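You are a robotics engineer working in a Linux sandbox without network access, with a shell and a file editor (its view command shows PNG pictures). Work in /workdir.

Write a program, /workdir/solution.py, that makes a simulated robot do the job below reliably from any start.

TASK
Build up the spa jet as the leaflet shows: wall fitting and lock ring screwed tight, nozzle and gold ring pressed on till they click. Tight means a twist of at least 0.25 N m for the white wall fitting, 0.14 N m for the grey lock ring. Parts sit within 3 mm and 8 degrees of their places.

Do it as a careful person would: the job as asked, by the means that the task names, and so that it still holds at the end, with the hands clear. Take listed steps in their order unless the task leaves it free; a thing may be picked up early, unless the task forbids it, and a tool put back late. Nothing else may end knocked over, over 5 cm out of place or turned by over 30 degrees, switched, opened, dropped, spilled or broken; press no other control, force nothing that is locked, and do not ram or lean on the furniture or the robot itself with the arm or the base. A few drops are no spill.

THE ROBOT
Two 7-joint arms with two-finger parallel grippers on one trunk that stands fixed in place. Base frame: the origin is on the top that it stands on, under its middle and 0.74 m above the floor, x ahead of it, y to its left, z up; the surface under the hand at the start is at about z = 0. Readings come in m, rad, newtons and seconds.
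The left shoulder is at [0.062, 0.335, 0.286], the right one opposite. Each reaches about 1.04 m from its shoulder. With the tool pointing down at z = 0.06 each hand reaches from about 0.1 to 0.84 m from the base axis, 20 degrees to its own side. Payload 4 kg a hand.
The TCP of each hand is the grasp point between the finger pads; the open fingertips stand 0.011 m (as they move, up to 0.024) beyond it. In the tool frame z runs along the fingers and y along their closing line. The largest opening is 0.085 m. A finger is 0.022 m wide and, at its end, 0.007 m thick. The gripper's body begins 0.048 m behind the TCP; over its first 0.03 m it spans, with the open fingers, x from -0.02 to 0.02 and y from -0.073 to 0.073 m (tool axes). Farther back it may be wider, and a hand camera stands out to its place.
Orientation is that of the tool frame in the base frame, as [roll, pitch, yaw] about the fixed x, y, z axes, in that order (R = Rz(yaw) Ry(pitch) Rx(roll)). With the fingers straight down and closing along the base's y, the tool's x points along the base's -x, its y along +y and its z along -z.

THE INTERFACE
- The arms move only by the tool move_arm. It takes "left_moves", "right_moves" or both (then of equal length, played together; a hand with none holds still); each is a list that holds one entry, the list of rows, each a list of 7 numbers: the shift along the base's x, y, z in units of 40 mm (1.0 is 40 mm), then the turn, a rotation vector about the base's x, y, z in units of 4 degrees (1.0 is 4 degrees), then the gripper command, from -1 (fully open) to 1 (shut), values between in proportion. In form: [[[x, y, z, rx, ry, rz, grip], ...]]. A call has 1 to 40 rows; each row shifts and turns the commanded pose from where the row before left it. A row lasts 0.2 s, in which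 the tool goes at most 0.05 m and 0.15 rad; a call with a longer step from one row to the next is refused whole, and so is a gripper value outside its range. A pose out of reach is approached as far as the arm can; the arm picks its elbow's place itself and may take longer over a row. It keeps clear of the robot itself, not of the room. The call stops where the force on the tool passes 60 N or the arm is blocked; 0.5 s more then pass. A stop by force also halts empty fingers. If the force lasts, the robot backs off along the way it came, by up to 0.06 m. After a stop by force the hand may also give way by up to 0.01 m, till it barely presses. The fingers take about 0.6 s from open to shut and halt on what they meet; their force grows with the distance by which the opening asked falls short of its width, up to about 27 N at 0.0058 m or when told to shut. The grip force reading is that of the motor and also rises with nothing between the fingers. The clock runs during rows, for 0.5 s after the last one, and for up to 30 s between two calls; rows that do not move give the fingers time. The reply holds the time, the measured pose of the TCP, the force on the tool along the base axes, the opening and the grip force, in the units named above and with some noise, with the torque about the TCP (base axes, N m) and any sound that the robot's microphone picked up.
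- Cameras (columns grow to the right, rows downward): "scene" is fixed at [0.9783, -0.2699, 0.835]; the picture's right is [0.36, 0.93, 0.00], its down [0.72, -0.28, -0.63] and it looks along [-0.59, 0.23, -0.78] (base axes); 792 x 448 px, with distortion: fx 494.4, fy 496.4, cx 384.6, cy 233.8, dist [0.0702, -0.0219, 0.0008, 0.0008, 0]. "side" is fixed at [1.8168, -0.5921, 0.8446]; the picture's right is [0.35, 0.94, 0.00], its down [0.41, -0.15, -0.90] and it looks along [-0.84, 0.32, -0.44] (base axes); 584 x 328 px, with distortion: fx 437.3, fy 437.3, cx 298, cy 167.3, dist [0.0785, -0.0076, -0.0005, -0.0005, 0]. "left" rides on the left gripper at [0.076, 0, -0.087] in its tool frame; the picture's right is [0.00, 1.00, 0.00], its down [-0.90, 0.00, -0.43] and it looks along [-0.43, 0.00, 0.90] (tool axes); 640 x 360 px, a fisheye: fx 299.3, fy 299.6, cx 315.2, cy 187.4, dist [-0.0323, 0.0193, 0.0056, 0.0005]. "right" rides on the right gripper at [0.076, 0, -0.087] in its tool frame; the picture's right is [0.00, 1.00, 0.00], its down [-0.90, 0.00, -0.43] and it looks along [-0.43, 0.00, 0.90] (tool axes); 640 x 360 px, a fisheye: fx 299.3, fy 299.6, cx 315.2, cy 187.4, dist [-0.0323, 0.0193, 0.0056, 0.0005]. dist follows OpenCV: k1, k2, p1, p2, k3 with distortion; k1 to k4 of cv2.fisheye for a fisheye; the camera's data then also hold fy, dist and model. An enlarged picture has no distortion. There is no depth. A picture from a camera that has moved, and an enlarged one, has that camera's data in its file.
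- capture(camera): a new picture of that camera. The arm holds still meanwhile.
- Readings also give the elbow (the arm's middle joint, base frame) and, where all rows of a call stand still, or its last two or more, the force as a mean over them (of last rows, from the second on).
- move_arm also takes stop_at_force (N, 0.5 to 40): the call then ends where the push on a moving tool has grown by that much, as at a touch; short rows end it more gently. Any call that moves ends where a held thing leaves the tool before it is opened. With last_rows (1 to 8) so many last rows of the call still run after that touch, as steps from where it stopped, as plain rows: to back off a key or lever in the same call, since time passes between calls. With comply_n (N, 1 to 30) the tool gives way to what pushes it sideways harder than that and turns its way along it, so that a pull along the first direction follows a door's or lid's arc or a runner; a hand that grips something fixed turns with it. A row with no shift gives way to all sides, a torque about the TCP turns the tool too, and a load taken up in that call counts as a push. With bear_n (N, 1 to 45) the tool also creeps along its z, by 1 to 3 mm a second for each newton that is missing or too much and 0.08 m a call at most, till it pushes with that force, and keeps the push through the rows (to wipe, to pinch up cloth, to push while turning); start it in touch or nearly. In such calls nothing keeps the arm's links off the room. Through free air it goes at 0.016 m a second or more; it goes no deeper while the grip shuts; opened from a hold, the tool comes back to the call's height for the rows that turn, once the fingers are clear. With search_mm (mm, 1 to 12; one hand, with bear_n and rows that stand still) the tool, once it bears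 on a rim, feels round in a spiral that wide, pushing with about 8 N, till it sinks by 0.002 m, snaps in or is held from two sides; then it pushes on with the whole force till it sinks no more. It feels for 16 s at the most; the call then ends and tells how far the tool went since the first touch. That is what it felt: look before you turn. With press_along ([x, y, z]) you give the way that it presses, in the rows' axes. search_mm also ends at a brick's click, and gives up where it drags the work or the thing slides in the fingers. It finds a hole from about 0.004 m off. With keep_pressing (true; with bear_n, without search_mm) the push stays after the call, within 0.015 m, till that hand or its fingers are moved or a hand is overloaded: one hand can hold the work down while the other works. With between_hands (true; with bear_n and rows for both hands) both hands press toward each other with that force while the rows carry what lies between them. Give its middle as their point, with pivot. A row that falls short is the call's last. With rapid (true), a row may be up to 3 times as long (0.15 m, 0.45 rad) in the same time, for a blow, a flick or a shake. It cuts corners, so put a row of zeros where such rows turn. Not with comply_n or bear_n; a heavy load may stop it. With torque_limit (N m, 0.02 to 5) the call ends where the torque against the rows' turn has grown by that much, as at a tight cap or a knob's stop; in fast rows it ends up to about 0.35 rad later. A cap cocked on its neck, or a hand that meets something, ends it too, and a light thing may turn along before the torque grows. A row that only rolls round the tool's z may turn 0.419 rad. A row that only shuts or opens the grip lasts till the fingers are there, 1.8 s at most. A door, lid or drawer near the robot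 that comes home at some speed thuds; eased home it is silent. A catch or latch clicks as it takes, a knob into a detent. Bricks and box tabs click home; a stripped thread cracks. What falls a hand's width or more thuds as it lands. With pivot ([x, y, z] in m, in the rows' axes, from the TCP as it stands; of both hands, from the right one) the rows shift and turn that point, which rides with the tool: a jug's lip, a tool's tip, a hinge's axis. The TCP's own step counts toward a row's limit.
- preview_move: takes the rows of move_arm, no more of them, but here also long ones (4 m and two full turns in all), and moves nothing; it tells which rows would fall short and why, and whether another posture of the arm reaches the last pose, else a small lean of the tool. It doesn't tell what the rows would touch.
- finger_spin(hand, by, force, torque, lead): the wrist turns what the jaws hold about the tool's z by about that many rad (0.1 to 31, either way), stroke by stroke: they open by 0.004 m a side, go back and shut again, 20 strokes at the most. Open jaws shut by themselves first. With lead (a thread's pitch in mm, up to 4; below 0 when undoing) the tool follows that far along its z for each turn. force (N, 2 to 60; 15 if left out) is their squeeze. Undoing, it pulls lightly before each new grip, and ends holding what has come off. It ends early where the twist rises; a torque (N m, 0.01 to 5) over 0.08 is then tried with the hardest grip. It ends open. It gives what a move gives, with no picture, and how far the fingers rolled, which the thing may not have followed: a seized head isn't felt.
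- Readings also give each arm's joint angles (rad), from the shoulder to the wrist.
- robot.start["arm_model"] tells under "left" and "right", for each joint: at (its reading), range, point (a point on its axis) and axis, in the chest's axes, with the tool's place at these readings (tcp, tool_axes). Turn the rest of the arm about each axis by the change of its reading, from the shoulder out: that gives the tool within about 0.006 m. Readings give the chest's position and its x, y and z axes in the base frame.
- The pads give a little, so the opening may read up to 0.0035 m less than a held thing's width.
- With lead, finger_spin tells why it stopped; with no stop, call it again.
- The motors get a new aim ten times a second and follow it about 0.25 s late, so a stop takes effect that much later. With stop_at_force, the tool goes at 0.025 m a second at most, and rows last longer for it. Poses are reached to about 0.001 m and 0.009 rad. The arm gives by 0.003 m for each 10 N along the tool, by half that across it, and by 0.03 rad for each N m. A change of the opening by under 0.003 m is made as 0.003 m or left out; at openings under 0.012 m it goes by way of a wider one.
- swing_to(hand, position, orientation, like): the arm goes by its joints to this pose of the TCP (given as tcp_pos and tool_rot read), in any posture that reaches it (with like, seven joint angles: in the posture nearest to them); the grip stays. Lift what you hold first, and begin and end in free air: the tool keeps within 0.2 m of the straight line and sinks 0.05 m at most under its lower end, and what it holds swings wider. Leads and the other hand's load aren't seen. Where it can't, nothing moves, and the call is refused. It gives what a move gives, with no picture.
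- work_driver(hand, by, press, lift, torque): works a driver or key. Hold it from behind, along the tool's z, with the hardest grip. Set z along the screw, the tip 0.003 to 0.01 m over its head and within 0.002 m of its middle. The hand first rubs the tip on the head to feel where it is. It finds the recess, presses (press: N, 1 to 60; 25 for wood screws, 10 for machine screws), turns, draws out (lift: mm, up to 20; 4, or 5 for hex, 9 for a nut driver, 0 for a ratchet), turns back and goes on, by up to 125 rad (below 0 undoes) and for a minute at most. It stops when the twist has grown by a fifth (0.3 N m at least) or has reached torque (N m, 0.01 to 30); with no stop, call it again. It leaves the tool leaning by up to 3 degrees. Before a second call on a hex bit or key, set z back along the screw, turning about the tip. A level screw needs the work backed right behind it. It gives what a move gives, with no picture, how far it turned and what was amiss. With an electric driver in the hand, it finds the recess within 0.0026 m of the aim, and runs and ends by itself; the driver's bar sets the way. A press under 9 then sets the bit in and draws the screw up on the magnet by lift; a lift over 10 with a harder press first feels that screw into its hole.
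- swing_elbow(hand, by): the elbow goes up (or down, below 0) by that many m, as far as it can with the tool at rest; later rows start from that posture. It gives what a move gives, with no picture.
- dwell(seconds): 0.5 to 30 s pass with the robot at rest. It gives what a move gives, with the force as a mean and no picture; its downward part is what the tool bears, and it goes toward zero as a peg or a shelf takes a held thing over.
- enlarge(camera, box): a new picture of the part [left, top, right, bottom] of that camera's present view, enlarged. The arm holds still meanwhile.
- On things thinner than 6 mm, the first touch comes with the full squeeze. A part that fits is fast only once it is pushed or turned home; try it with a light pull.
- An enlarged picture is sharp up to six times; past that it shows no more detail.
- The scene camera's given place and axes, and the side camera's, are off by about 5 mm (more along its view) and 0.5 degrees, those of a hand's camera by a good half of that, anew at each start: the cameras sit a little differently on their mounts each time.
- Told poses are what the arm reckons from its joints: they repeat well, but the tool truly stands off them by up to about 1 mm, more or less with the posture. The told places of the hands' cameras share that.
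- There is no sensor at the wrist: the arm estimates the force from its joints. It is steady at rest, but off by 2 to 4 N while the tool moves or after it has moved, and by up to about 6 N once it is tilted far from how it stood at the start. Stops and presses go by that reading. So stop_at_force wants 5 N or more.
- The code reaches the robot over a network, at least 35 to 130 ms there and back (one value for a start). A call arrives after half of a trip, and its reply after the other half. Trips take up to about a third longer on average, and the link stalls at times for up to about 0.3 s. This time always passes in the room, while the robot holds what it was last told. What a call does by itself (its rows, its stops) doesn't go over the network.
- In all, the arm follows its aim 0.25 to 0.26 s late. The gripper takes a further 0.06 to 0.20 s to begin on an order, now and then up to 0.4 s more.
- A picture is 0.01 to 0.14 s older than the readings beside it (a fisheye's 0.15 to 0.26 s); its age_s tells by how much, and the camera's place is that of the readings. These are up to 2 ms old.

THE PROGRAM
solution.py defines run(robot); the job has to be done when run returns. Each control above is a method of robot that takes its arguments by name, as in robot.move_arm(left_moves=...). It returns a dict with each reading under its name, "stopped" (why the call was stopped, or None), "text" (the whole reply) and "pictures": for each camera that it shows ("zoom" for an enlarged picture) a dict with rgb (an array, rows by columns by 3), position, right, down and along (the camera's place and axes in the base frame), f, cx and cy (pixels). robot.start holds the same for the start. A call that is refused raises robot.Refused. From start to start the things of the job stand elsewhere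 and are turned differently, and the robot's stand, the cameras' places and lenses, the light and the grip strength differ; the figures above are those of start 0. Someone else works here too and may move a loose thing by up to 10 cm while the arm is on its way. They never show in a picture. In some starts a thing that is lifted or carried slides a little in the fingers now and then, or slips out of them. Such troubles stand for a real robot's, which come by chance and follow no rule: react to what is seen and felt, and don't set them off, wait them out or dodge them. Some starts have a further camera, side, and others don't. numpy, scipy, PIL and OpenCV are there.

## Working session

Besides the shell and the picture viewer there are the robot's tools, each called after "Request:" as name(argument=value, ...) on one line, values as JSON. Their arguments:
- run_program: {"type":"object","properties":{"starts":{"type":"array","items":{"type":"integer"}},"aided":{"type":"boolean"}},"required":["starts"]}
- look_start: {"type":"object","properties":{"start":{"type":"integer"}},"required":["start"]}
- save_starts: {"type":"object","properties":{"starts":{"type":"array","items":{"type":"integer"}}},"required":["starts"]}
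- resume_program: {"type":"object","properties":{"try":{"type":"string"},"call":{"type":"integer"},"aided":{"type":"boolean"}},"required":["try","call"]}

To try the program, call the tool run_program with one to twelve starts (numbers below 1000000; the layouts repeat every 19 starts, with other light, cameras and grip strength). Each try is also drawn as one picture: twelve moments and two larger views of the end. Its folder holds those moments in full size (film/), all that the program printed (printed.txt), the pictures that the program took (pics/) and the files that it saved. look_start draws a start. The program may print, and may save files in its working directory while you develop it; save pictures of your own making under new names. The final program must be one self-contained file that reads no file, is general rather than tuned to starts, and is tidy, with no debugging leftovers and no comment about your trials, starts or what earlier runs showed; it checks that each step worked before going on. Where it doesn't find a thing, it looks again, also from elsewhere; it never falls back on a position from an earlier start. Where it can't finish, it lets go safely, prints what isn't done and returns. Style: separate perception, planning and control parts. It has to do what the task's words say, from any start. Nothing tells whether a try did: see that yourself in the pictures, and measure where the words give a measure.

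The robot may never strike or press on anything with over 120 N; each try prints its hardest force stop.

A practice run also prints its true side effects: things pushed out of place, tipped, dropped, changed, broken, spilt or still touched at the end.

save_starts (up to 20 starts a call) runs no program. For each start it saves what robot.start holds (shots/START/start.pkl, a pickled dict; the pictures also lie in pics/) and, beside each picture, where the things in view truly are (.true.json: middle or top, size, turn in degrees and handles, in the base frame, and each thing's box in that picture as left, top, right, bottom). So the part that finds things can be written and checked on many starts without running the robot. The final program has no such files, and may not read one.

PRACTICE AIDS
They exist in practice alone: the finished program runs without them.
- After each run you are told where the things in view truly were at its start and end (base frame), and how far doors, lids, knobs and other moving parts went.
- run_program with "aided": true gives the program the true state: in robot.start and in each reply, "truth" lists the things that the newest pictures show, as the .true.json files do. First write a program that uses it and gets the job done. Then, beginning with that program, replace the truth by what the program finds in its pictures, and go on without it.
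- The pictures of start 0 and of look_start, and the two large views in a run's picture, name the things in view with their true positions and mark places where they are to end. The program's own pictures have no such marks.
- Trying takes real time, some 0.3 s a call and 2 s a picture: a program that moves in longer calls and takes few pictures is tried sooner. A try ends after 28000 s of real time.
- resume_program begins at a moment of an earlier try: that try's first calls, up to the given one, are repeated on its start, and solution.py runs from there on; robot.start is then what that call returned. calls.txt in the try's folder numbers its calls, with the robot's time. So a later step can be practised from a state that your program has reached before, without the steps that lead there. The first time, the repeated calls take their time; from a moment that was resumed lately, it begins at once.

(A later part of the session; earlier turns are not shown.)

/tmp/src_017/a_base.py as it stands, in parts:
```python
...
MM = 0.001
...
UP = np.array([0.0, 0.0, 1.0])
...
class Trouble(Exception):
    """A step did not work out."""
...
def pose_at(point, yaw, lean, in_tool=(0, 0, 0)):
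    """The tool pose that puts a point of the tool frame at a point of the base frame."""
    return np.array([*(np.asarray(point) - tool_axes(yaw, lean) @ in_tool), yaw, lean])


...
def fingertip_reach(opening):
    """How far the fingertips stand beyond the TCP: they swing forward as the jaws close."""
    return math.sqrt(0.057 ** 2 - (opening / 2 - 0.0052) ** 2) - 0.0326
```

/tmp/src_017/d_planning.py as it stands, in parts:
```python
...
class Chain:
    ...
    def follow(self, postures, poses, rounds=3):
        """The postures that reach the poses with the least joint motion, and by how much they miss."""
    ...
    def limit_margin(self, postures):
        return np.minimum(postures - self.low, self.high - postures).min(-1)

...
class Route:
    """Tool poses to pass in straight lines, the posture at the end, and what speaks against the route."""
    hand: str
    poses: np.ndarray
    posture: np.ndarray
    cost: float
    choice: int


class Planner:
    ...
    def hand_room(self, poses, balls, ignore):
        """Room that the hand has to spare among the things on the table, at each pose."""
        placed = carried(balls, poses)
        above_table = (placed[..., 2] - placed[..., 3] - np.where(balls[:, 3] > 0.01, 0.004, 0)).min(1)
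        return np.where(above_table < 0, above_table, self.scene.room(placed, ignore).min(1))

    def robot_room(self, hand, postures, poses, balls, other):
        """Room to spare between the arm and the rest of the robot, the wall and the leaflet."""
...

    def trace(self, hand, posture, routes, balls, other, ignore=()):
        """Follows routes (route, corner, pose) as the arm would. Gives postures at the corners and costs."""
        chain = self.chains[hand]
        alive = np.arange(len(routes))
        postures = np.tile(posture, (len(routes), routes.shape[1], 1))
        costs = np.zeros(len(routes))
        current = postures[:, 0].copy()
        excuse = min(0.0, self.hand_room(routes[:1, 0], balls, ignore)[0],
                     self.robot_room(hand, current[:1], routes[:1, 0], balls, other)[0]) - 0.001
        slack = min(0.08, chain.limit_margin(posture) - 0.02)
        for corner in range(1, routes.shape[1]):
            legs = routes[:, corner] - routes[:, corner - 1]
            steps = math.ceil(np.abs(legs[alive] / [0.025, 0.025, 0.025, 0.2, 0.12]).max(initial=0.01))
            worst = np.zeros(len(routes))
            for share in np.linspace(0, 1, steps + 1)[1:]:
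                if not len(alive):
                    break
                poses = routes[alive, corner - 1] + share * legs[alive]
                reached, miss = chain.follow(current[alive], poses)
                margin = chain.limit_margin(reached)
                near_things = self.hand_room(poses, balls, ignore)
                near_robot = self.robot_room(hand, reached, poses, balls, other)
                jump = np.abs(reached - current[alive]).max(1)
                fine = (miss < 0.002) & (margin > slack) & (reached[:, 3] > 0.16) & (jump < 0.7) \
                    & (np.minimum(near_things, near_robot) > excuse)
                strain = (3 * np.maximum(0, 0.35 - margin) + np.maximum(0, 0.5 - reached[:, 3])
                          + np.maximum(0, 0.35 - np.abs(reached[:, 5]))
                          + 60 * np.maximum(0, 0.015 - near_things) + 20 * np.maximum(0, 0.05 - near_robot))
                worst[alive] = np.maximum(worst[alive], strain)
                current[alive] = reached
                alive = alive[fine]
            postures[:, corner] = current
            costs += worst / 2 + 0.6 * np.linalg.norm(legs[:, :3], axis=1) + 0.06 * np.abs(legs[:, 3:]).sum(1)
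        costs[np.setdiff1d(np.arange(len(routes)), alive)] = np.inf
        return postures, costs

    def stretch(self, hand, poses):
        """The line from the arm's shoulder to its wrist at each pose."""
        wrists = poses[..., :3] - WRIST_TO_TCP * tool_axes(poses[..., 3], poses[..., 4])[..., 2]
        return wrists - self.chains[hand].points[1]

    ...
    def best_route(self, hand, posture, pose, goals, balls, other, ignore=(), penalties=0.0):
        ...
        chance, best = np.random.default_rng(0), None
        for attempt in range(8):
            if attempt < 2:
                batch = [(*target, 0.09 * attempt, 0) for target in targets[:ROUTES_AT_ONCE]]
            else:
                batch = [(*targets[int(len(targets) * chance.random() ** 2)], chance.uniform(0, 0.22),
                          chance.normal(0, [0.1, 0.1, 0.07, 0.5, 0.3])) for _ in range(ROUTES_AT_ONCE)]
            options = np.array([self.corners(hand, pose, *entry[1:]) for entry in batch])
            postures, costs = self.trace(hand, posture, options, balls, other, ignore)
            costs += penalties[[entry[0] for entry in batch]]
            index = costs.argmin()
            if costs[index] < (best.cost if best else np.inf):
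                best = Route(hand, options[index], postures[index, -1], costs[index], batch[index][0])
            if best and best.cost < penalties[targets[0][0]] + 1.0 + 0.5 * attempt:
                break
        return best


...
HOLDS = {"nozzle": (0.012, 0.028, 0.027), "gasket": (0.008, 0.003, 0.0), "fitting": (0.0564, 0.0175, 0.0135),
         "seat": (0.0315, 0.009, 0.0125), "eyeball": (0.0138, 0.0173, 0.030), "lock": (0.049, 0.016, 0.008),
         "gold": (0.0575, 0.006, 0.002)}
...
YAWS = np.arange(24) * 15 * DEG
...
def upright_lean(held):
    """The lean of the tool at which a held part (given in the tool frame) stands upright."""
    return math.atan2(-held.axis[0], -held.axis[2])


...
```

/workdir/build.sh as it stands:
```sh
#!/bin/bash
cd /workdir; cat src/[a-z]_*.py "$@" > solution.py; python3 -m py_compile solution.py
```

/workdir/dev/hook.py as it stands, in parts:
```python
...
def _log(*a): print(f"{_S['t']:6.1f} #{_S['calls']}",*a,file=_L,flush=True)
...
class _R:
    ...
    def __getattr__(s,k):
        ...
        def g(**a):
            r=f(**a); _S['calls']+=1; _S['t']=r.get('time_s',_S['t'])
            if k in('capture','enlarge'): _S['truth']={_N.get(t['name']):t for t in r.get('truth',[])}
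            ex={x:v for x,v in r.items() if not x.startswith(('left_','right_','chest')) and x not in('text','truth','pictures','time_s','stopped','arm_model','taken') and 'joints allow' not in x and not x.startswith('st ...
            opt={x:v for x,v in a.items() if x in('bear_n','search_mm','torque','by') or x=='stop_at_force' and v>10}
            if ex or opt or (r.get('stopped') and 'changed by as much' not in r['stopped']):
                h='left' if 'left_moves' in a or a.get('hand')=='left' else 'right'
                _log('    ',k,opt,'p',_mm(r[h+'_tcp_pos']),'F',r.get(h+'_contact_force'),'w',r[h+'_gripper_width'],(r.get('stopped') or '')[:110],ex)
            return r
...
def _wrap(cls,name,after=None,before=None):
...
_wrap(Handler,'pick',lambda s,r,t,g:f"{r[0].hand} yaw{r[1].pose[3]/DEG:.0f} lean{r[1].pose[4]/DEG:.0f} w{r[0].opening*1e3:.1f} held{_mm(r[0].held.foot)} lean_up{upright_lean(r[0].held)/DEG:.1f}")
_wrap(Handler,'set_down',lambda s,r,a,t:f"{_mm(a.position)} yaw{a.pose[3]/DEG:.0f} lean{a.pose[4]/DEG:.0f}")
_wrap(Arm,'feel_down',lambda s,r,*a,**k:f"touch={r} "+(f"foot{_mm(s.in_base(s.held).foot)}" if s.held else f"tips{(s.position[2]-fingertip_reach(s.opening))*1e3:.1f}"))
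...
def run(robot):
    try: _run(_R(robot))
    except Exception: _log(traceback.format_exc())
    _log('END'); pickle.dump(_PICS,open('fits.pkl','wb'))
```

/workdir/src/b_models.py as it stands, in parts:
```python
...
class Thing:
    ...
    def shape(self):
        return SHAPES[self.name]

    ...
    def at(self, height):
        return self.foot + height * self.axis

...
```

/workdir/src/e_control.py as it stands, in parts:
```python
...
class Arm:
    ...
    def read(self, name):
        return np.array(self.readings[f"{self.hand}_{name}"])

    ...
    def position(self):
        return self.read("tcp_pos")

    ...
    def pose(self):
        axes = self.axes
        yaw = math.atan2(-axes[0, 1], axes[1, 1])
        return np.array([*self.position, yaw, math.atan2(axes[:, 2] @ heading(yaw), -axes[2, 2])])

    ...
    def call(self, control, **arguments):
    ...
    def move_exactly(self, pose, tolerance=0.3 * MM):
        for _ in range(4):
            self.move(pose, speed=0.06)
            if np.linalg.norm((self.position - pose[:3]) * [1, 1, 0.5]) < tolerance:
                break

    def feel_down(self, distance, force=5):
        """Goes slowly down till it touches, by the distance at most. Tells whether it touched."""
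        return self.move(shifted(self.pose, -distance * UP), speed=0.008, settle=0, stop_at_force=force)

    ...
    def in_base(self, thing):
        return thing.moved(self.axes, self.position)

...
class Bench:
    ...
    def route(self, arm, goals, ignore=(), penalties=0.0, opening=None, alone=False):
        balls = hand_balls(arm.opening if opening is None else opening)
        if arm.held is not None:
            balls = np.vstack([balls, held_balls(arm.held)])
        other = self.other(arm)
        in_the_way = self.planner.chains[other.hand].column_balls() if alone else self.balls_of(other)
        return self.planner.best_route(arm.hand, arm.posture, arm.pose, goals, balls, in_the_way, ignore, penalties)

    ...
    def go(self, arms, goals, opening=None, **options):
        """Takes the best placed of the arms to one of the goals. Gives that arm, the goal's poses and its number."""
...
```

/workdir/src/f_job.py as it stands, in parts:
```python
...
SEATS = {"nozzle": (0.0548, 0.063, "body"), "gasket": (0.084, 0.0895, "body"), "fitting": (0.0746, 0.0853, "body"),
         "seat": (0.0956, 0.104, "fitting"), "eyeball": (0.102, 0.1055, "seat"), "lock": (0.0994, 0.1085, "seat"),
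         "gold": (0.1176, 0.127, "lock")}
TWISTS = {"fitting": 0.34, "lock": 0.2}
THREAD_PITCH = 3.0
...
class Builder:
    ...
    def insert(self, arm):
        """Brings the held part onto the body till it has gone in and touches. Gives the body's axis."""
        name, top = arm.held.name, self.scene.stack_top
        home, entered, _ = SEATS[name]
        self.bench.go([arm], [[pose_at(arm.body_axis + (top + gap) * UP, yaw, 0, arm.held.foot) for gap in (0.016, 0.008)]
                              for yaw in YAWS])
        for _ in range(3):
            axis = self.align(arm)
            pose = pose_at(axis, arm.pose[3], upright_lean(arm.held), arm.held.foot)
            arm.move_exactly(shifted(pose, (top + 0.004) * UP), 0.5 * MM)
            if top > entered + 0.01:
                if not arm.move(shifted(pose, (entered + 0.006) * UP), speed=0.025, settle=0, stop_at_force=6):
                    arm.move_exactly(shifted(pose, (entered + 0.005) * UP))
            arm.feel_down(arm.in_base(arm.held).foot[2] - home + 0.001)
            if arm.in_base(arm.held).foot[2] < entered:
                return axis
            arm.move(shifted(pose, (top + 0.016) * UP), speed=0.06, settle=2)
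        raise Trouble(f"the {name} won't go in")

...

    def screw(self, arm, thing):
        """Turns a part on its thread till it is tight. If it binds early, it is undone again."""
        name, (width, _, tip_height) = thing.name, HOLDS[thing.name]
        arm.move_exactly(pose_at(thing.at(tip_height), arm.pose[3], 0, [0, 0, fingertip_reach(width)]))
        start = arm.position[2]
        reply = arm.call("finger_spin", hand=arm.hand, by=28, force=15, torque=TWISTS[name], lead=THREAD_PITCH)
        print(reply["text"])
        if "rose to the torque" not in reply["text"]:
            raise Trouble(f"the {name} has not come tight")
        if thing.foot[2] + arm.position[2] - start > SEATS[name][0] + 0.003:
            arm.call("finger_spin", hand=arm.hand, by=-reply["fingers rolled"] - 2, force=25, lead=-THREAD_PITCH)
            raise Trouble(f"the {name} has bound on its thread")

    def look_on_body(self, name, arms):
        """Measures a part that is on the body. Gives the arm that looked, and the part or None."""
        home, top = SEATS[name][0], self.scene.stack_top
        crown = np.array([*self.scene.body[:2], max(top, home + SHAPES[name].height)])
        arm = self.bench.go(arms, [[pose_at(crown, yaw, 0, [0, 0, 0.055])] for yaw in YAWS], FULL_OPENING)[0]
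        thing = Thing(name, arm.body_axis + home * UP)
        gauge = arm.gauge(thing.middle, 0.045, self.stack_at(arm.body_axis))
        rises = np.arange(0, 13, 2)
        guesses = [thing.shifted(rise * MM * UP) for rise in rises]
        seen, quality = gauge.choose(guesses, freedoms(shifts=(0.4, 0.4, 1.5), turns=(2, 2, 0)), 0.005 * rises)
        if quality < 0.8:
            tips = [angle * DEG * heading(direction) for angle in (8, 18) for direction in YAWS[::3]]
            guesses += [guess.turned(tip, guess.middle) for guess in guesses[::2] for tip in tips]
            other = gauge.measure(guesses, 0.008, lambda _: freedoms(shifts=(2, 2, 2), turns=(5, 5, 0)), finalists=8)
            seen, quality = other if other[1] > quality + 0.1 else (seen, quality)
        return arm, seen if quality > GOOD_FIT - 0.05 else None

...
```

```bash
cd /workdir && tail -12 runs/019_start38/log.txt | cut -c1-200; grep -h "stop_at_force" runs/019*/log.txt | cut -c1-420; sed -n 80,95p runs/012_start0/log.txt | cut -c1-260; grep -E "feel_down|look_on|calib" runs/019_start21/log.txt | cut -c1-200
```

```text
  File "solution.py", line 1719, in build
    self.free_hands()
    ~~~~~~~~~~~~~~~^^
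  File "solution.py", line 1699, in free_hands
    self.handler.set_down(arm)
    ~~~~~~~~~~~~~~~~~~~~~^^^^^
  File "solution.py", line 1778, in g
    if after: _log(' ',name,after(self,r,*a,**k))
                            ~~~~~^^^^^^^^^^^^^^^
TypeError: <lambda>() missing 1 required positional argument: 't'

 176.7 #101 END
 146.0 #75      move_arm {'stop_at_force': 22} p [334.5 50.5 112.0] F [1.0, -1.8, 1.2] w 0.0 stopped in row 17 (left hand): the force on the tool changed by as much as was asked; the commanded pose now l {'heard': 'snap'}
 129.2 #74      move_arm {'stop_at_force': 22} p [451.6 -15.2 114.7] F [0.2, 0.2, 0.2] w 0.0 stopped in row 15 (right hand): the force on the tool changed by as much as was asked; the commanded pose now  {'heard': 'snap'}
right_tool_rot: [-3.129, 0.009, -0.141]
right_contact_force: [0.8, -1.0, 1.5]
right_mean force: [0.62, -1.11, 1.57]
right_torque: [0.11, 0.26, 0.16]
right_gripper_width: 0.0703
right_gripper_force: 0.0
right_joint angles: [-1.862, -1.021, -1.85, 1.578, -1.018, 1.339, 0.01]
right_elbow: [0.151, 0.0209, 0.5]
chest position: [0.0001, 0.0001, 0.2858]
chest axes: [[1.0, 0.0, 0.0], [0.0, 1.0, 0.0], [0.0, 0.0, 1.0]]
fingers rolled: 5.812
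strokes: 5
stopped: the twist at the wrist rose to the torque asked for
spin t 153.8 p [450.0, -16.2, 110.9] tip 95.0 F [0.8, -1.0, 1.5] Tz 0.16 w 0.0703 g 0.0 the twist at the wrist rose to the torque asked for {'fingers rolled': 5.812, 'strokes': 5} 
foot 0.07759959165761365
[{'name': 'white wall fitting', 'centre': [0.45, -0.016, 0.092], 'size': [0.057, 0.057, 0.035], 'yaw': -113.0, 'tilt': 0, 'foot_top_z': [0.074, 0.109]}]
  39.1 #19   calibrate right [0.5 2.5 3.3 -1.2 -0.5 -0.4] [334.3 49.8 0.0]
  62.7 #28   calibrate left [1.1 -2.3 3.3 1.0 4.8 2.1] [334.2 50.4 0.0]
 100.5 #47   feel_down touch=True foot[224.9 -135.0 0.2]
 137.3 #70   feel_down touch=True foot[333.7 50.3 62.9]
 146.0 #75   feel_down touch=True tips87.8
 150.5 #79   look_on_body left nozzle foot[334.5 50.2 55.5] tilt0.7 err[0.7 0.2 0.5] ttilt0
 171.7 #89   feel_down touch=False tips7.8
 184.9 #100   feel_down touch=True foot[334.5 50.1 87.0]
 190.2 #105   look_on_body right gasket foot[334.3 49.4 83.1] tilt0.3 err[0.3 -0.6 -1.4] ttilt0
 214.7 #125   feel_down touch=True foot[334.2 49.8 83.1]
```

```bash
cd /workdir && python3 - <<'EOF'
p='src/d_planning.py'; s=open(p).read()
a=s.index('    def trace('); b=s.index('    def stretch(')
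s=s[:a]+'''    def trace(self, hand, posture, routes, balls, other, ignore=()):
        """Follows routes (route, corner, pose) as the arm would. Gives the last postures and the costs.

        A route that begins too close to something or to a joint's limit passes if it gets no closer.
        """
        chain, count = self.chains[hand], len(routes)
        alive, postures, costs = np.arange(count), np.tile(posture, (count, 1)), np.zeros(count)
        rooms = np.full(count, min(self.hand_room(routes[:1, 0], balls, ignore)[0],
                                   self.robot_room(hand, postures[:1], routes[:1, 0], balls, other)[0]) - 0.002)
        margins = np.full(count, chain.limit_margin(posture) - 0.12)
        for corner in range(1, routes.shape[1]):
            legs = routes[:, corner] - routes[:, corner - 1]
            steps = math.ceil(np.abs(legs[alive] / [0.025, 0.025, 0.025, 0.2, 0.12]).max(initial=0.01))
            worst = np.zeros(count)
            least_room, least_margin = np.minimum(rooms, 0) - 0.001, np.minimum(margins - 0.02, 0.08)
            for share in np.linspace(0, 1, steps + 1)[1:]:
                if not len(alive):
                    break
                poses = routes[alive, corner - 1] + share * legs[alive]
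                reached, miss = chain.follow(postures[alive], poses)
                near_things = self.hand_room(poses, balls, ignore)
                near_robot = self.robot_room(hand, reached, poses, balls, other)
                rooms[alive], margins[alive] = np.minimum(near_things, near_robot), chain.limit_margin(reached)
                jump = np.abs(reached - postures[alive]).max(1)
                strain = (3 * np.maximum(0, 0.35 - margins[alive]) + np.maximum(0, 0.5 - reached[:, 3])
                          + np.maximum(0, 0.35 - np.abs(reached[:, 5]))
                          + 60 * np.maximum(0, 0.015 - near_things) + 20 * np.maximum(0, 0.05 - near_robot))
                worst[alive], postures[alive] = np.maximum(worst[alive], strain), reached
                alive = alive[(miss < 0.002) & (reached[:, 3] > 0.16) & (jump < 0.7)
                              & (margins > least_margin)[alive] & (rooms > least_room)[alive]]
            costs += worst / 2 + 0.6 * np.linalg.norm(legs[:, :3], axis=1) + 0.06 * np.abs(legs[:, 3:]).sum(1)
        costs[np.setdiff1d(np.arange(count), alive)] = np.inf
        return costs

'''.replace("Gives the last postures and the costs.","Gives their costs.")+s[b:]
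s=s.replace('''            postures, costs = self.trace(hand, posture, options, balls, other, ignore)
            costs += penalties[[entry[0] for entry in batch]]
''','''            costs = self.trace(hand, posture, options, balls, other, ignore) + penalties[[entry[0] for entry in batch]]
''')
s=s.replace("Route(hand, options[index], postures[index, -1], costs[index], batch[index][0])","Route(options[index], costs[index], batch[index][0])")
s=s.replace('''    """Tool poses to pass in straight lines, the posture at the end, and what speaks against the route."""
    hand: str
    poses: np.ndarray
    posture: np.ndarray
''','''    """Tool poses to pass in straight lines, what speaks against them, and the number of the goal they lead to."""
    poses: np.ndarray
''')
open(p,'w').write(s)

p='src/f_job.py'; s=open(p).read()
a=s.index('    def screw('); b=s.index('    def look_on_body')
s=s[:a]+'''    def screw(self, arm, thing):
        """Turns a part on its thread till it is tight. If it binds early, it is undone again."""
        name, (width, _, tip_height) = thing.name, HOLDS[thing.name]
        arm.move_exactly(pose_at(thing.at(tip_height), arm.pose[3], 0, [0, 0, fingertip_reach(width)]))
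        home = arm.position[2] + SEATS[name][0] - thing.foot[2]
        rolled = 0.0
        for _ in range(5):
            by = np.clip((arm.position[2] - home + 0.004) / (THREAD_PITCH * MM) * 2 * math.pi, 1, 30)
            reply = arm.call("finger_spin", hand=arm.hand, by=float(by), force=15, torque=TWISTS[name], lead=THREAD_PITCH)
            rolled += reply["fingers rolled"]
            if "rose to the torque" in (reply["stopped"] or ""):
                break
        else:
            raise Trouble(f"the {name} has not come tight")
        if arm.position[2] > home + 0.003:
            arm.call("finger_spin", hand=arm.hand, by=-min(rolled + 2, 15), force=30, lead=-THREAD_PITCH)
            raise Trouble(f"the {name} has bound on its thread")

'''+s[b:]
s=s.replace('''        self.bench.go([arm], [[pose_at(arm.body_axis + (top + gap) * UP, yaw, 0, arm.held.foot) for gap in (0.016, 0.008)]
                              for yaw in YAWS])
''','''        self.bench.go([arm], [[pose_at(arm.body_axis + (top + gap) * UP, yaw, upright_lean(arm.held), arm.held.foot)
                               for gap in (0.018, 0.011)] for yaw in YAWS])
''')
s=s.replace("arm.feel_down(arm.in_base(arm.held).foot[2] - home + 0.001)","arm.feel_down(arm.in_base(arm.held).foot[2] - home + 0.002, 12 if name == \"nozzle\" else 6)")
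s=s.replace("(top + 0.016) * UP), speed=0.06, settle=2)","(top + 0.018) * UP), speed=0.06, settle=2)")
open(p,'w').write(s)
p='dev/hook.py'; s=open(p).read()
s=s.replace("_wrap(Handler,'set_down',lambda s,r,a,t:","_wrap(Handler,'set_down',lambda s,r,a,t=0:")
s=s.replace("(r.get('stopped') or '')[:110]","(r.get('stopped') or '').replace('the force on the tool changed by as much as was asked','touch')[:140]")
s=s.replace("except Exception: _log(traceback.format_exc())","except Exception: _log('CRASH',traceback.format_exc()[-700:]); print('CRASH')")
open(p,'w').write(s)
EOF
./build.sh dev/hook.py
```

```text
(no output)
```

Request:
run_program(starts=[38,21,9,16], aided=true)

```text
start 38: the program ran to its end; ended at 1093 s after 616 calls; force stops 0; side effects: none; picture: runs/020_start38/film.png
truly, at the start (base frame, m): black gasket middle [0.157, -0.121, 0.011], turned 10.0 degrees; red ball seat middle [0.501, -0.16, 0.009], turned -139.0 degrees; silver eyeball middle [0.382, -0.119, 0.021], turned 43.0 degrees; blue nozzle middle [0.396, 0.126, 0.009], turned -115.0 degrees; white wall fitting middle [0.156, 0.074, 0.018], turned -98.0 degrees; grey lock ring middle [0.631, 0.025, 0.015], turned 102.0 degrees; gold face ring middle [0.726, -0.006, 0.009], turned 83.0 degrees; spa jet leaflet middle [0.498, 0.283, 0.133], turned 6.0 degrees; jet parts block middle [0.26, -0.016, 0.008], turned 0.0 degrees
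truly, at the end (base frame, m): black gasket middle [0.45, -0.016, 0.086], turned 8.0 degrees; red ball seat middle [0.451, -0.017, 0.104], turned -138.0 degrees; silver eyeball middle [0.45, -0.017, 0.122], turned 43.0 degrees; blue nozzle middle [0.45, -0.016, 0.072], turned 106.0 degrees; white wall fitting middle [0.45, -0.016, 0.091], turned -112.0 degrees; grey lock ring middle [0.45, -0.016, 0.112], turned 104.0 degrees; gold face ring middle [0.45, -0.016, 0.124], turned 83.0 degrees
nozzle: the nozzle has not clicked
nozzle: the nozzle has not clicked
lock: the lock does not sit in its place
lock: the lock does not sit in its place
gold: the gold does not sit in its place
gold: the gold does not sit in its place
gold: the gold does not sit in its place
gold: the gold does not sit in its place
gold: the gold does not sit in its place
gold: the gold does not sit in its place
gold: the gold does not sit in its place
gold: the gold does not sit in its place
Giving up: the gold could not be fitted
Not done: gold

start 21: the program ran to its end; ended at 467 s after 279 calls; force stops 0; side effects: none; picture: runs/020_start21/film.png
truly, at the start (base frame, m): black gasket middle [0.174, 0.272, 0.011], turned -71.0 degrees; red ball seat middle [0.155, -0.025, 0.009], turned -178.0 degrees; silver eyeball middle [0.417, -0.054, 0.021], turned -28.0 degrees; blue nozzle middle [0.457, 0.334, 0.009], turned -151.0 degrees; white wall fitting middle [0.422, 0.098, 0.018], turned 12.0 degrees; grey lock ring middle [0.209, 0.038, 0.015], turned 86.0 degrees; gold face ring middle [0.362, -0.357, 0.009], turned 27.0 degrees; spa jet leaflet middle [0.607, 0.121, 0.133], turned -88.0 degrees; jet parts block middle [0.334, 0.24, 0.008], turned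 -90.0 degrees; gasket rest middle [0.174, 0.272, 0.004], turned -71.0 degrees
truly, at the end (base frame, m): black gasket middle [0.174, 0.272, 0.011], turned -71.0 degrees; red ball seat middle [0.155, -0.025, 0.009], turned -178.0 degrees; silver eyeball middle [0.417, -0.054, 0.021], turned -28.0 degrees; blue nozzle middle [0.337, 0.048, 0.078], turned 16.0 degrees; white wall fitting middle [0.422, 0.098, 0.018], turned 12.0 degrees; grey lock ring middle [0.209, 0.038, 0.015], turned 86.0 degrees; gold face ring middle [0.362, -0.357, 0.009], turned 27.0 degrees
nozzle: the nozzle has not clicked
nozzle: the nozzle has not clicked
nozzle: the nozzle has not clicked
nozzle: the nozzle has not clicked
nozzle: the nozzle has not clicked
nozzle: the nozzle has not clicked
nozzle: the nozzle has not clicked
nozzle: the nozzle has not clicked
Giving up: the nozzle could not be fitted
Not done: nozzle, gasket, fitting, seat, eyeball, lock, gold

start 9: the program ran to its end; ended at 946 s after 468 calls; force stops 0; side effects: none; picture: runs/020_start9/film.png
truly, at the start (base frame, m): black gasket middle [0.157, -0.123, 0.011], turned 23.0 degrees; red ball seat middle [0.825, -0.123, 0.009], turned 10.0 degrees; silver eyeball middle [0.229, -0.12, 0.012], turned -109.0 degrees; blue nozzle middle [0.332, -0.017, 0.009], turned 160.0 degrees; white wall fitting middle [0.326, -0.161, 0.018], turned -47.0 degrees; grey lock ring middle [0.522, -0.189, 0.015], turned -79.0 degrees; gold face ring middle [0.681, -0.073, 0.009], turned 143.0 degrees; spa jet leaflet middle [0.414, 0.239, 0.133], turned 5.0 degrees; jet parts block middle [0.26, -0.016, 0.008], turned 0.0 degrees; gasket rest middle [0.157, -0.123, 0.004], turned 23.0 degrees
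truly, at the end (base frame, m): black gasket middle [0.45, -0.016, 0.086], turned 46.0 degrees; red ball seat middle [0.45, -0.016, 0.104], turned 74.0 degrees; silver eyeball middle [0.451, -0.016, 0.122], turned -167.0 degrees; blue nozzle middle [0.45, -0.016, 0.072], turned -81.0 degrees; white wall fitting middle [0.45, -0.016, 0.091], turned -58.0 degrees; grey lock ring middle [0.45, -0.016, 0.112], turned -78.0 degrees; gold face ring middle [0.681, -0.073, 0.009], turned 143.0 degrees
nozzle: the nozzle has been moved
lock: the lock does not sit in its place
lock: the lock does not sit in its place
lock: the lock does not sit in its place
lock: the lock does not sit in its place
lock: the lock does not sit in its place
lock: the lock does not sit in its place
lock: the lock does not sit in its place
lock: the lock does not sit in its place
Giving up: the lock could not be fitted
Not done: lock, gold

start 16: the program ran to its end; ended at 958 s after 499 calls; force stops 0; side effects: none; picture: runs/020_start16/film.png
truly, at the start (base frame, m): black gasket middle [0.28, -0.003, 0.011], turned -5.0 degrees; red ball seat middle [0.978, 0.06, 0.009], turned 103.0 degrees; silver eyeball middle [0.299, -0.178, 0.021], turned 68.0 degrees; blue nozzle middle [0.623, 0.071, 0.009], turned -107.0 degrees; white wall fitting middle [0.568, -0.191, 0.018], turned 1.0 degrees; grey lock ring middle [0.51, 0.077, 0.015], turned 45.0 degrees; gold face ring middle [0.906, 0.044, 0.009], turned 164.0 degrees; spa jet leaflet middle [0.611, 0.239, 0.133], turned 2.0 degrees; jet parts block middle [0.41, -0.016, 0.008], turned 0.0 degrees; gasket rest middle [0.28, -0.003, 0.004], turned -5.0 degrees
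truly, at the end (base frame, m): black gasket middle [0.6, -0.017, 0.087], turned -4.0 degrees; red ball seat middle [0.6, -0.016, 0.104], turned 128.0 degrees; silver eyeball middle [0.6, -0.017, 0.122], turned 63.0 degrees; white wall fitting middle [0.6, -0.016, 0.091], turned -9.0 degrees; grey lock ring middle [0.6, -0.016, 0.112], turned 55.0 degrees; gold face ring middle [0.906, 0.044, 0.009], turned 164.0 degrees
nozzle: the nozzle has not clicked
lock: the lock does not sit in its place
lock: the lock does not sit in its place
lock: the lock does not sit in its place
lock: the lock does not sit in its place
lock: the lock does not sit in its place
lock: the lock does not sit in its place
lock: the lock does not sit in its place
lock: the lock does not sit in its place
Giving up: the lock could not be fitted
Not done: lock, gold
```

```bash
cd /workdir; for s in 38 21 16; do echo "== $s"; sed -n '/insert axis/,/===== gasket/p' runs/020_start$s/log.txt | head -14 | cut -c1-330; grep -B4 -m1 "insert axis" runs/020_start$s/log.txt | cut -c1-200 | head -4; done
```

```text
== 38
 131.0 #77   insert axis[450.5 -16.6 0.0]
 141.6 #85      move_arm {'stop_at_force': 22} p [452.1 -15.4 118.2] F [0.8, 0.0, 1.8] w 0.0 stopped in row 12 (right hand): touch; the commanded pose now lies on the row's line, as far along as the tool got {}
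 141.6 #85   feel_down touch=True tips94.0
 147.2 #88      move_arm {'stop_at_force': 30} p [453.1 -14.2 117.8] F [1.1, -0.8, 1.6] w 0.0 stopped in row 15 (right hand): touch; the commanded pose now lies on the row's line, as far along as the tool got {}
 147.2 #88   feel_down touch=True tips93.6
 152.2 #90      move_arm {'stop_at_force': 38} p [453.0 -13.9 117.9] F [1.2, 0.5, 2.8] w 0.0 stopped in row 18 (right hand): touch; the commanded pose now lies on the row's line, as far along as the tool got {}
 152.2 #90   feel_down touch=True tips93.7
 152.2 #90   !! press Trouble the nozzle has not clicked
 153.4 #91 add =========== nozzle
 156.9 #94    choose7 g19/19 nozzle foot[450.7 -16.9 57.7] tilt1.2 err[-1.4 0.5 -2.3] ttilt8 q0.54 moved [0.1 -0.3 2.9]
 156.9 #94    measure g19/20 nozzle foot[450.1 -17.6 62.7] tilt7.9 err[0.0 -2.0 2.6] ttilt8 q0.85
 156.9 #94   look_on_body right nozzle foot[450.1 -17.6 62.7] tilt7.9 err[0.0 -2.0 2.6] ttilt8
 187.3 #115      move_arm {'stop_at_force': 22} p [451.9 -16.1 116.9] F [-0.2, -0.5, 3.0] w 0.0 stopped in row 15 (right hand): touch; the commanded pose now lies on the row's line, as far along as the tool got {}
 187.3 #115   feel_down touch=True tips92.7
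 120.6 #69    choose1 g18/17 nozzle foot[450.4 -17.1 105.2] tilt1.3 err[0.8 -0.3 0.2] ttilt1 q0.81 moved [-0.1 -0.7 -0.2]
 120.6 #69    choose1 g18/18 body foot[450.5 -16.6 0.0] tilt0.0 q0.77 moved [-0.1 -0.0 0.0]
 131.0 #77      move_arm {'stop_at_force': 12} p [451.5 -15.5 110.7] F [0.7, -0.8, 0.6] w 0.0122 stopped in row 10 (right hand): touch; the commanded pose now lies on the row's line, as far along as t
 131.0 #77   feel_down touch=True foot[450.6 -16.8 58.8]
== 21
 144.0 #74   insert axis[334.0 50.8 -0.0]
 152.3 #80      move_arm {'stop_at_force': 22} p [335.1 50.3 117.1] F [-0.6, 0.6, 3.1] w 0.0 stopped in row 10 (left hand): touch; the commanded pose now lies on the row's line, as far along as the tool got {}
 152.3 #80   feel_down touch=True tips92.9
 157.7 #83      move_arm {'stop_at_force': 30} p [334.9 50.2 117.2] F [-0.3, 0.8, 3.2] w 0.0 stopped in row 13 (left hand): touch; the commanded pose now lies on the row's line, as far along as the tool got {}
 157.7 #83   feel_down touch=True tips93.0
 163.2 #86      move_arm {'stop_at_force': 38} p [335.1 49.7 118.2] F [-1.0, -0.4, 4.3] w 0.0 stopped in row 15 (left hand): touch; the commanded pose now lies on the row's line, as far along as the tool got {}
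 163.2 #86   feel_down touch=True tips94.0
 163.2 #86   !! press Trouble the nozzle has not clicked
 164.4 #87 add =========== nozzle
 167.9 #90    choose7 g19/20 nozzle foot[333.8 50.0 54.5] tilt0.9 err[-3.1 2.2 -5.5] ttilt11 q0.62 moved [-0.3 -0.6 -0.3]
 167.9 #90    measure g19/21 nozzle foot[334.6 51.5 64.5] tilt10.7 err[0.6 2.7 4.2] ttilt11 q0.86
 167.9 #90   look_on_body left nozzle foot[334.6 51.5 64.5] tilt10.7 err[0.6 2.7 4.2] ttilt11
 197.6 #109      move_arm {'stop_at_force': 22} p [334.9 49.9 118.2] F [0.8, 0.5, 2.1] w 0.0 stopped in row 13 (left hand): touch; the commanded pose now lies on the row's line, as far along as the tool got {}
 197.6 #109   feel_down touch=True tips94.0
 133.5 #67    choose42 g18/18 nozzle foot[333.4 51.2 103.9] tilt2.8 err[1.0 0.7 -0.1] ttilt2 q0.85 moved [-0.7 -0.4 -0.5]
 133.5 #67    choose1 g18/19 body foot[334.0 50.8 -0.1] tilt0.0 q0.77 moved [-0.2 0.3 -0.1]
 144.0 #74      move_arm {'stop_at_force': 12} p [334.4 50.1 110.2] F [1.3, 0.2, 1.5] w 0.0124 stopped in row 10 (left hand): touch; the commanded pose now lies on the row's line, as far along as the 
 144.0 #74   feel_down touch=True foot[333.4 50.7 58.4]
== 16
 148.4 #92   insert axis[599.6 -16.0 -0.0]
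 160.5 #101      move_arm {'stop_at_force': 22} p [601.2 -15.7 116.7] F [2.0, 0.5, 3.6] w 0.0 stopped in row 16 (right hand): touch; the commanded pose now lies on the row's line, as far along as the tool got {}
 160.5 #101   feel_down touch=True tips92.5
 168.4 #106      move_arm {'stop_at_force': 30} p [600.6 -14.5 117.6] F [0.4, 0.8, 4.0] w 0.0 stopped in row 18 (right hand): touch; the commanded pose now lies on the row's line, as far along as the tool got {}
 168.4 #106   feel_down touch=True tips93.4
 175.4 #109      move_arm {'stop_at_force': 38} p [603.1 -13.8 117.7] F [0.0, -0.1, 4.1] w 0.0 stopped in row 22 (right hand): touch; the commanded pose now lies on the row's line, as far along as the tool got {}
 175.4 #109   feel_down touch=True tips93.5
 175.4 #109   !! press Trouble the nozzle has not clicked
 176.5 #110 add =========== nozzle
 180.0 #113    choose7 g24/25 nozzle foot[600.7 -15.9 54.9] tilt0.4 err[-1.4 0.0 -5.1] ttilt8 q0.58 moved [0.5 -0.4 0.1]
 180.0 #113    measure g24/26 nozzle foot[599.5 -16.8 63.2] tilt7.0 err[-0.6 -1.6 3.0] ttilt8 q0.87
 180.0 #113   look_on_body right nozzle foot[599.5 -16.8 63.2] tilt7.0 err[-0.6 -1.6 3.0] ttilt8
 212.3 #135      move_arm {'stop_at_force': 22} p [600.5 -15.2 112.9] F [1.4, -1.4, 2.4] w 0.0 stopped in row 18 (right hand): touch; the commanded pose now lies on the row's line, as far along as the tool got {'heard': 'snap'}
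 212.3 #135   feel_down touch=True tips88.7
 138.8 #85    choose42 g23/23 nozzle foot[600.4 -15.5 104.6] tilt0.8 err[-0.5 -0.7 0.6] ttilt1 q0.80 moved [-0.2 -0.0 0.0]
 138.8 #85    choose1 g23/24 body foot[599.6 -16.0 -0.2] tilt0.0 q0.74 moved [-0.6 -0.4 -0.2]
 148.4 #92      move_arm {'stop_at_force': 12} p [600.6 -15.2 110.1] F [0.6, 0.0, 11.1] w 0.012  {}
 148.4 #92   feel_down touch=False foot[599.8 -15.7 59.0]
```

```bash
cd /workdir && grep -E "finger_spin" runs/020_start{38,9}/log.txt | cut -c14-230 | head -12; echo; sed -n '/===== gold/,$p' runs/020_start38/log.txt | grep -vE "hover|measure g" | head -32 | cut -c1-260; grep -h "look_on_body.*lock" runs/020*/log.txt | cut -c1-150 | awk 'NR%3==0'
```

```text
t38/log.txt: 390.6 #204      finger_spin {'by': 25.66150464502358, 'torque': 0.34} p [449.6 -16.1 109.9] F [0.6, 0.3, -0.9] w 0.07  {'fingers rolled': 15.533, 'strokes': 6}
t38/log.txt: 425.6 #205      finger_spin {'by': 11.419617948749849, 'torque': 0.34} p [449.8 -16.0 108.5] F [1.0, 0.4, -0.3] w 0.0697 the twist at the wrist rose to the torque asked for {'fingers rolled': 3.176, 'stro
t38/log.txt: 584.4 #286      finger_spin {'by': 20.858409186239413, 'torque': 0.2} p [450.2 -16.1 130.2] F [1.0, -0.5, 0.3] w 0.0724  {'fingers rolled': 15.359, 'strokes': 6}
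t38/log.txt: 620.5 #287      finger_spin {'by': 10.176994164034129, 'torque': 0.2} p [450.3 -16.0 129.1] F [1.0, -0.1, -1.3] w 0.0717 the twist at the wrist rose to the torque asked for {'fingers rolled': 3.368, 'stro
t38/log.txt: 669.8 #316      finger_spin {'by': 2.4021225023071513, 'torque': 0.2} p [450.1 -16.0 126.3] F [0.6, 0.3, -0.6] w 0.0721 the twist at the wrist rose to the torque asked for {'fingers rolled': 0.035, 'strok
t38/log.txt: 719.6 #345      finger_spin {'by': 2.47524516127336, 'torque': 0.2} p [450.9 -16.2 126.0] F [1.6, -1.2, -0.5] w 0.0724 the twist at the wrist rose to the torque asked for {'fingers rolled': 0.035, 'stroke
t9/log.txt: 302.9 #145      finger_spin {'by': 29.622814474463212, 'torque': 0.34} p [450.0 -16.1 110.4] F [-1.6, -1.0, -0.9] w 0.0691  {'fingers rolled': 17.802, 'strokes': 6}
t9/log.txt: 326.3 #146      finger_spin {'by': 13.495972186035614, 'torque': 0.34} p [449.8 -16.0 109.5] F [0.3, -0.2, -2.2] w 0.0691 the twist at the wrist rose to the torque asked for {'fingers rolled': 1.047, 'stro
t9/log.txt: 571.6 #277      finger_spin {'by': 20.568271162482105, 'torque': 0.2} p [450.3 -16.2 128.0] F [1.4, 0.9, -0.1] w 0.0723  {'fingers rolled': 16.93, 'strokes': 6}
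t9/log.txt: 597.2 #278      finger_spin {'by': 7.583021527644272, 'torque': 0.2} p [450.7 -16.0 127.7] F [1.8, 0.6, 0.0] w 0.0717 the twist at the wrist rose to the torque asked for {'fingers rolled': 1.676, 'strokes'
t9/log.txt: 644.5 #304      finger_spin {'by': 2.871244594929113, 'torque': 0.2} p [451.1 -15.9 125.8] F [0.4, 0.7, -1.3] w 0.0717 the twist at the wrist rose to the torque asked for {'fingers rolled': 0.035, 'strokes
t9/log.txt: 696.4 #334      finger_spin {'by': 2.841169589314538, 'torque': 0.2} p [451.1 -16.1 126.0] F [0.5, 0.0, -0.2] w 0.0723 the twist at the wrist rose to the torque asked for {'fingers rolled': 0.017, 'strokes

 724.9 #350 add =========== gold
 729.4 #353   !! pick OutOfReach there is no safe route
 744.0 #366   pick right yaw0 lean15 w57.1 held[5.6 -0.0 22.3] lean_up15.5
 747.7 #368    choose1 g60/68 gold foot[519.5 -175.6 29.9] tilt0.1 err[0.5 -0.6 -0.2] ttilt1 q0.95 moved [0.0 -0.5 -0.0]
 751.3 #370   feel_down touch=True foot[520.3 -175.4 -0.1]
 753.7 #372   set_down [515.8 -174.8 57.4] yaw0 lean15
 767.7 #386   pick right yaw0 lean0 w57.1 held[0.0 -0.5 21.9] lean_up0.2
 771.0 #388    choose1 g65/73 gold foot[450.4 -15.2 162.3] tilt0.3 err[0.4 -0.2 -0.8] ttilt1 q0.92 moved [0.0 0.4 -0.2]
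 771.0 #388    choose1 g65/74 lock foot[450.0 -16.2 98.9] tilt0.0 err[-0.0 -0.2 1.7] ttilt0 q0.71 moved [-0.6 0.3 -0.5]
 782.1 #397   feel_down touch=False foot[450.1 -16.3 115.7]
 782.1 #397   insert axis[450.0 -16.2 0.0]
 792.7 #405      move_arm {'stop_at_force': 22} p [450.0 -16.1 155.9] F [0.1, -2.3, 4.7] w 0.0299 stopped in row 12 (right hand): touch; the commanded pose now lies on the row's line, as far along as the tool got {'heard': 'snap'}
 792.7 #405   feel_down touch=True tips132.3
 797.2 #409    choose7 g66/75 gold foot[450.8 -16.3 114.4] tilt0.2 err[0.8 -0.3 -0.7] ttilt0 q0.98 moved [0.2 0.2 -3.2]
 797.2 #409   look_on_body right gold foot[450.8 -16.3 114.4] tilt0.2 err[0.8 -0.3 -0.7] ttilt0
 797.2 #409   !! add Trouble the gold does not sit in its place
 797.2 #409 add =========== gold
 799.9 #411    choose7 g67/76 gold foot[450.6 -16.3 116.6] tilt2.1 err[0.2 -0.4 1.5] ttilt0 q0.67 moved [-0.0 0.2 -1.0]
 799.9 #411   look_on_body right gold foot[450.4 -16.4 114.4] tilt0.1 err[0.4 -0.4 -0.7] ttilt0
 837.1 #436      move_arm {'stop_at_force': 22} p [450.7 -16.5 155.8] F [0.5, -0.8, 3.8] w 0.0299 stopped in row 11 (right hand): touch; the commanded pose now lies on the row's line, as far along as the tool got {}
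 837.1 #436   feel_down touch=True tips132.2
 841.5 #440    choose7 g68/78 gold foot[450.7 -16.5 114.7] tilt0.2 err[0.7 -0.5 -0.4] ttilt0 q0.97 moved [0.1 0.0 -2.9]
 841.5 #440   look_on_body right gold foot[450.7 -16.5 114.7] tilt0.2 err[0.7 -0.5 -0.4] ttilt0
 841.5 #440   !! add Trouble the gold does not sit in its place
 841.5 #440 add =========== gold
 843.8 #442    choose7 g69/79 gold foot[450.4 -16.7 114.5] tilt0.2 err[0.4 -0.8 -0.6] ttilt0 q0.97 moved [-0.2 -0.2 -3.1]
 843.8 #442   look_on_body right gold foot[450.4 -16.7 114.5] tilt0.2 err[0.4 -0.8 -0.6] ttilt0
 874.0 #461      move_arm {'stop_at_force': 22} p [449.9 -15.9 155.4] F [0.1, -0.4, 1.7] w 0.0337 stopped in row 12 (right hand): touch; the commanded pose now lies on the row's line, as far along as the tool got {}
 874.0 #461   feel_down touch=True tips132.2
 878.2 #465    choose7 g70/80 gold foot[450.5 -16.5 114.6] tilt0.4 err[0.5 -0.5 -0.5] ttilt0 q0.87 moved [-0.1 0.1 -3.0]
 878.2 #465   look_on_body right gold foot[450.5 -16.5 114.6] tilt0.4 err[0.5 -0.5 -0.5] ttilt0
 878.2 #465   !! add Trouble the gold does not sit in its place
 660.8 #329   look_on_body left lock foot[600.5 -15.8 96.4] tilt0.6 err[0.5 -0.0 -0.9] ttilt0
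 711.1 #357   look_on_body left lock foot[600.2 -16.2 96.6] tilt0.3 err[0.3 -0.2 -0.7] ttilt0
 806.3 #412   look_on_body left lock foot[600.1 -16.1 96.4] tilt0.4 err[0.2 -0.1 -0.8] ttilt0
 858.2 #443   look_on_body left lock foot[600.8 -15.6 96.8] tilt0.5 err[0.8 0.3 -0.4] ttilt0
 952.9 #498   look_on_body left lock foot[600.6 -15.7 96.5] tilt0.6 err[0.6 0.2 -0.7] ttilt0
 675.2 #321   look_on_body right lock foot[450.3 -16.5 96.5] tilt0.6 err[0.4 -0.4 -0.7] ttilt0
 602.6 #283   look_on_body right lock foot[451.2 -15.9 96.7] tilt0.6 err[1.2 -0.0 -0.5] ttilt0
 652.5 #311   look_on_body right lock foot[450.8 -16.6 96.8] tilt0.6 err[1.0 -0.5 -0.5] ttilt0
 751.0 #366   look_on_body right lock foot[451.7 -16.3 96.5] tilt0.3 err[1.7 -0.3 -0.7] ttilt0
 800.3 #391   look_on_body right lock foot[451.0 -15.7 96.4] tilt0.7 err[1.1 0.2 -0.9] ttilt0
 893.5 #441   look_on_body right lock foot[451.0 -15.8 96.5] tilt0.7 err[1.1 -0.0 -0.7] ttilt0
```

```bash
cd /workdir && sed -n '4,30p' runs/020_start9/log.txt | cut -c1-170; grep -hE "look_on_body.*(gasket|fitting|seat|eyeball)|feel_down" runs/020_start{9,16}/log.txt | cut -c14-130
```

```text
  65.0 #28   calibrate left [3.8 0.6 2.8 -2.2 -0.8 -1.3] [450.4 -16.3 0.0]
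  65.0 #28 add =========== nozzle
  68.4 #29   hover left [337.8 -18.2] 0.075 yaw-90 lean-0
  68.4 #31    measure g9/8 nozzle foot[348.6 -22.6 8.8] tilt92.4 err[0.5 -0.2 -0.9] ttilt90 q0.87
  82.4 #35    measure g10/9 nozzle foot[354.2 -20.2 8.0] tilt89.9 err[18.2 37.4 0.0] ttilt90 q0.49
  82.4 #35   !! confirm Trouble the nozzle has been moved
  82.4 #35 add =========== nozzle
  87.5 #37   hover right [332.5 -17.2] 0.075 yaw150 lean-0
  90.1 #39   hover right [322.9 -51.9] 0.075 yaw150 lean-0
  90.1 #41    measure g11/10 nozzle foot[337.9 -56.1 8.5] tilt90.4 err[1.5 0.4 0.3] ttilt90 q0.95
  99.0 #44    measure g12/11 nozzle foot[335.4 -55.5 8.4] tilt89.6 err[-1.0 1.1 0.5] ttilt90 q0.81
 102.3 #47    measure g13/12 nozzle foot[337.5 -56.1 9.7] tilt93.1 err[1.1 0.5 0.7] ttilt90 q0.74
 104.5 #50    measure g14/13 nozzle foot[339.0 -57.2 9.8] tilt93.1 err[2.6 -0.8 0.9] ttilt91 q0.72
 106.3 #51   pick right yaw345 lean38 w11.5 held[-20.6 -0.6 39.9] lean_up-55.1
 111.6 #53    choose1 g15/14 nozzle foot[444.5 -295.2 30.0] tilt1.2 err[0.6 -1.5 -3.0] ttilt2 q0.72 moved [-0.2 0.3 0.0]
 115.7 #55   feel_down touch=True foot[445.5 -295.5 -2.9]
 118.5 #57   set_down [461.0 -320.9 82.8] yaw-60 lean-54
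 123.1 #59   hover right [445.4 -295.6] 0.075 yaw-60 lean0
 123.1 #61    measure g16/15 nozzle foot[446.4 -293.7 0.0] tilt0.0 err[1.4 -0.7 0.0] ttilt0 q0.87
 127.2 #64    measure g17/16 nozzle foot[446.7 -293.7 0.2] tilt0.0 err[1.7 -0.7 0.2] ttilt0 q0.89
 130.2 #67    measure g18/17 nozzle foot[446.4 -293.6 0.1] tilt0.0 err[1.4 -0.6 0.1] ttilt0 q0.85
 132.2 #70    measure g19/18 nozzle foot[446.2 -293.8 0.1] tilt0.8 err[1.3 -0.6 0.1] ttilt1 q0.91
 133.8 #71   pick right yaw300 lean0 w11.5 held[0.4 -0.2 51.7] lean_up-0.0
 137.6 #73    choose1 g20/19 nozzle foot[451.4 -16.4 104.8] tilt0.5 err[1.5 -0.3 -0.2] ttilt0 q0.88 moved [0.2 -0.1 0.1]
 137.6 #73    choose1 g20/20 body foot[451.4 -16.4 0.2] tilt0.0 q0.78 moved [0.0 -0.2 0.2]
 147.8 #80      move_arm {'stop_at_force': 12} p [451.4 -16.4 110.6] F [0.8, -0.2, 1.6] w 0.0115 stopped in row 10 (right hand): touch; the commanded pose now lies on the
 147.8 #80   feel_down touch=True foot[451.2 -16.2 59.0]
feel_down touch=True foot[445.5 -295.5 -2.9]
feel_down touch=True foot[451.2 -16.2 59.0]
feel_down touch=True tips88.6
 feel_down touch=False tips7.8
 feel_down touch=True foot[450.1 -15.6 86.8]
 look_on_body left gasket foot[450.4 -16.6 83.6] tilt0.3 err[0.4 -0.6 -0.9] ttilt0
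 feel_down touch=True foot[450.4 -16.4 84.7]
 look_on_body left fitting foot[450.4 -16.1 73.8] tilt0.3 err[0.5 -0.1 0.3] ttilt0
 feel_down touch=True foot[445.6 -295.1 -1.0]
 feel_down touch=False foot[451.7 -16.0 96.3]
 look_on_body right seat foot[451.5 -16.2 94.4] tilt0.3 err[1.5 -0.2 -0.6] ttilt0
 feel_down touch=True foot[443.8 -293.9 -1.2]
 feel_down touch=True foot[451.6 -16.2 101.7]
 look_on_body right eyeball foot[451.8 -15.9 101.2] tilt1.4 err[0.8 -0.4 0.5] ttilt2
 feel_down touch=True foot[451.3 -16.4 105.2]
feel_down touch=True foot[429.6 -184.3 8.9]
feel_down touch=True foot[425.4 -200.6 1.2]
feel_down touch=False foot[599.8 -15.7 59.0]
 feel_down touch=True tips92.5
 feel_down touch=True tips93.4
 feel_down touch=True tips93.5
 feel_down touch=True tips88.7
 feel_down touch=False tips7.8
 feel_down touch=True foot[600.1 -15.9 86.6]
 look_on_body right gasket foot[599.7 -16.4 83.6] tilt0.1 err[-0.3 0.6 -0.9] ttilt0
 feel_down touch=True foot[600.1 -15.7 83.3]
 look_on_body right fitting foot[600.1 -16.0 73.6] tilt0.3 err[0.1 0.1 0.1] ttilt0
 feel_down touch=True foot[525.1 -175.3 -1.2]
 feel_down touch=True foot[600.2 -16.1 96.2]
 look_on_body left seat foot[600.7 -16.1 94.4] tilt0.1 err[0.7 -0.1 -0.6] ttilt0
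 feel_down touch=False foot[600.5 -16.0 101.5]
 look_on_body left eyeball foot[601.5 -15.9 101.9] tilt1.1 err[1.1 -0.1 1.1] ttilt2
 feel_down touch=True foot[601.4 -16.7 104.6]
```

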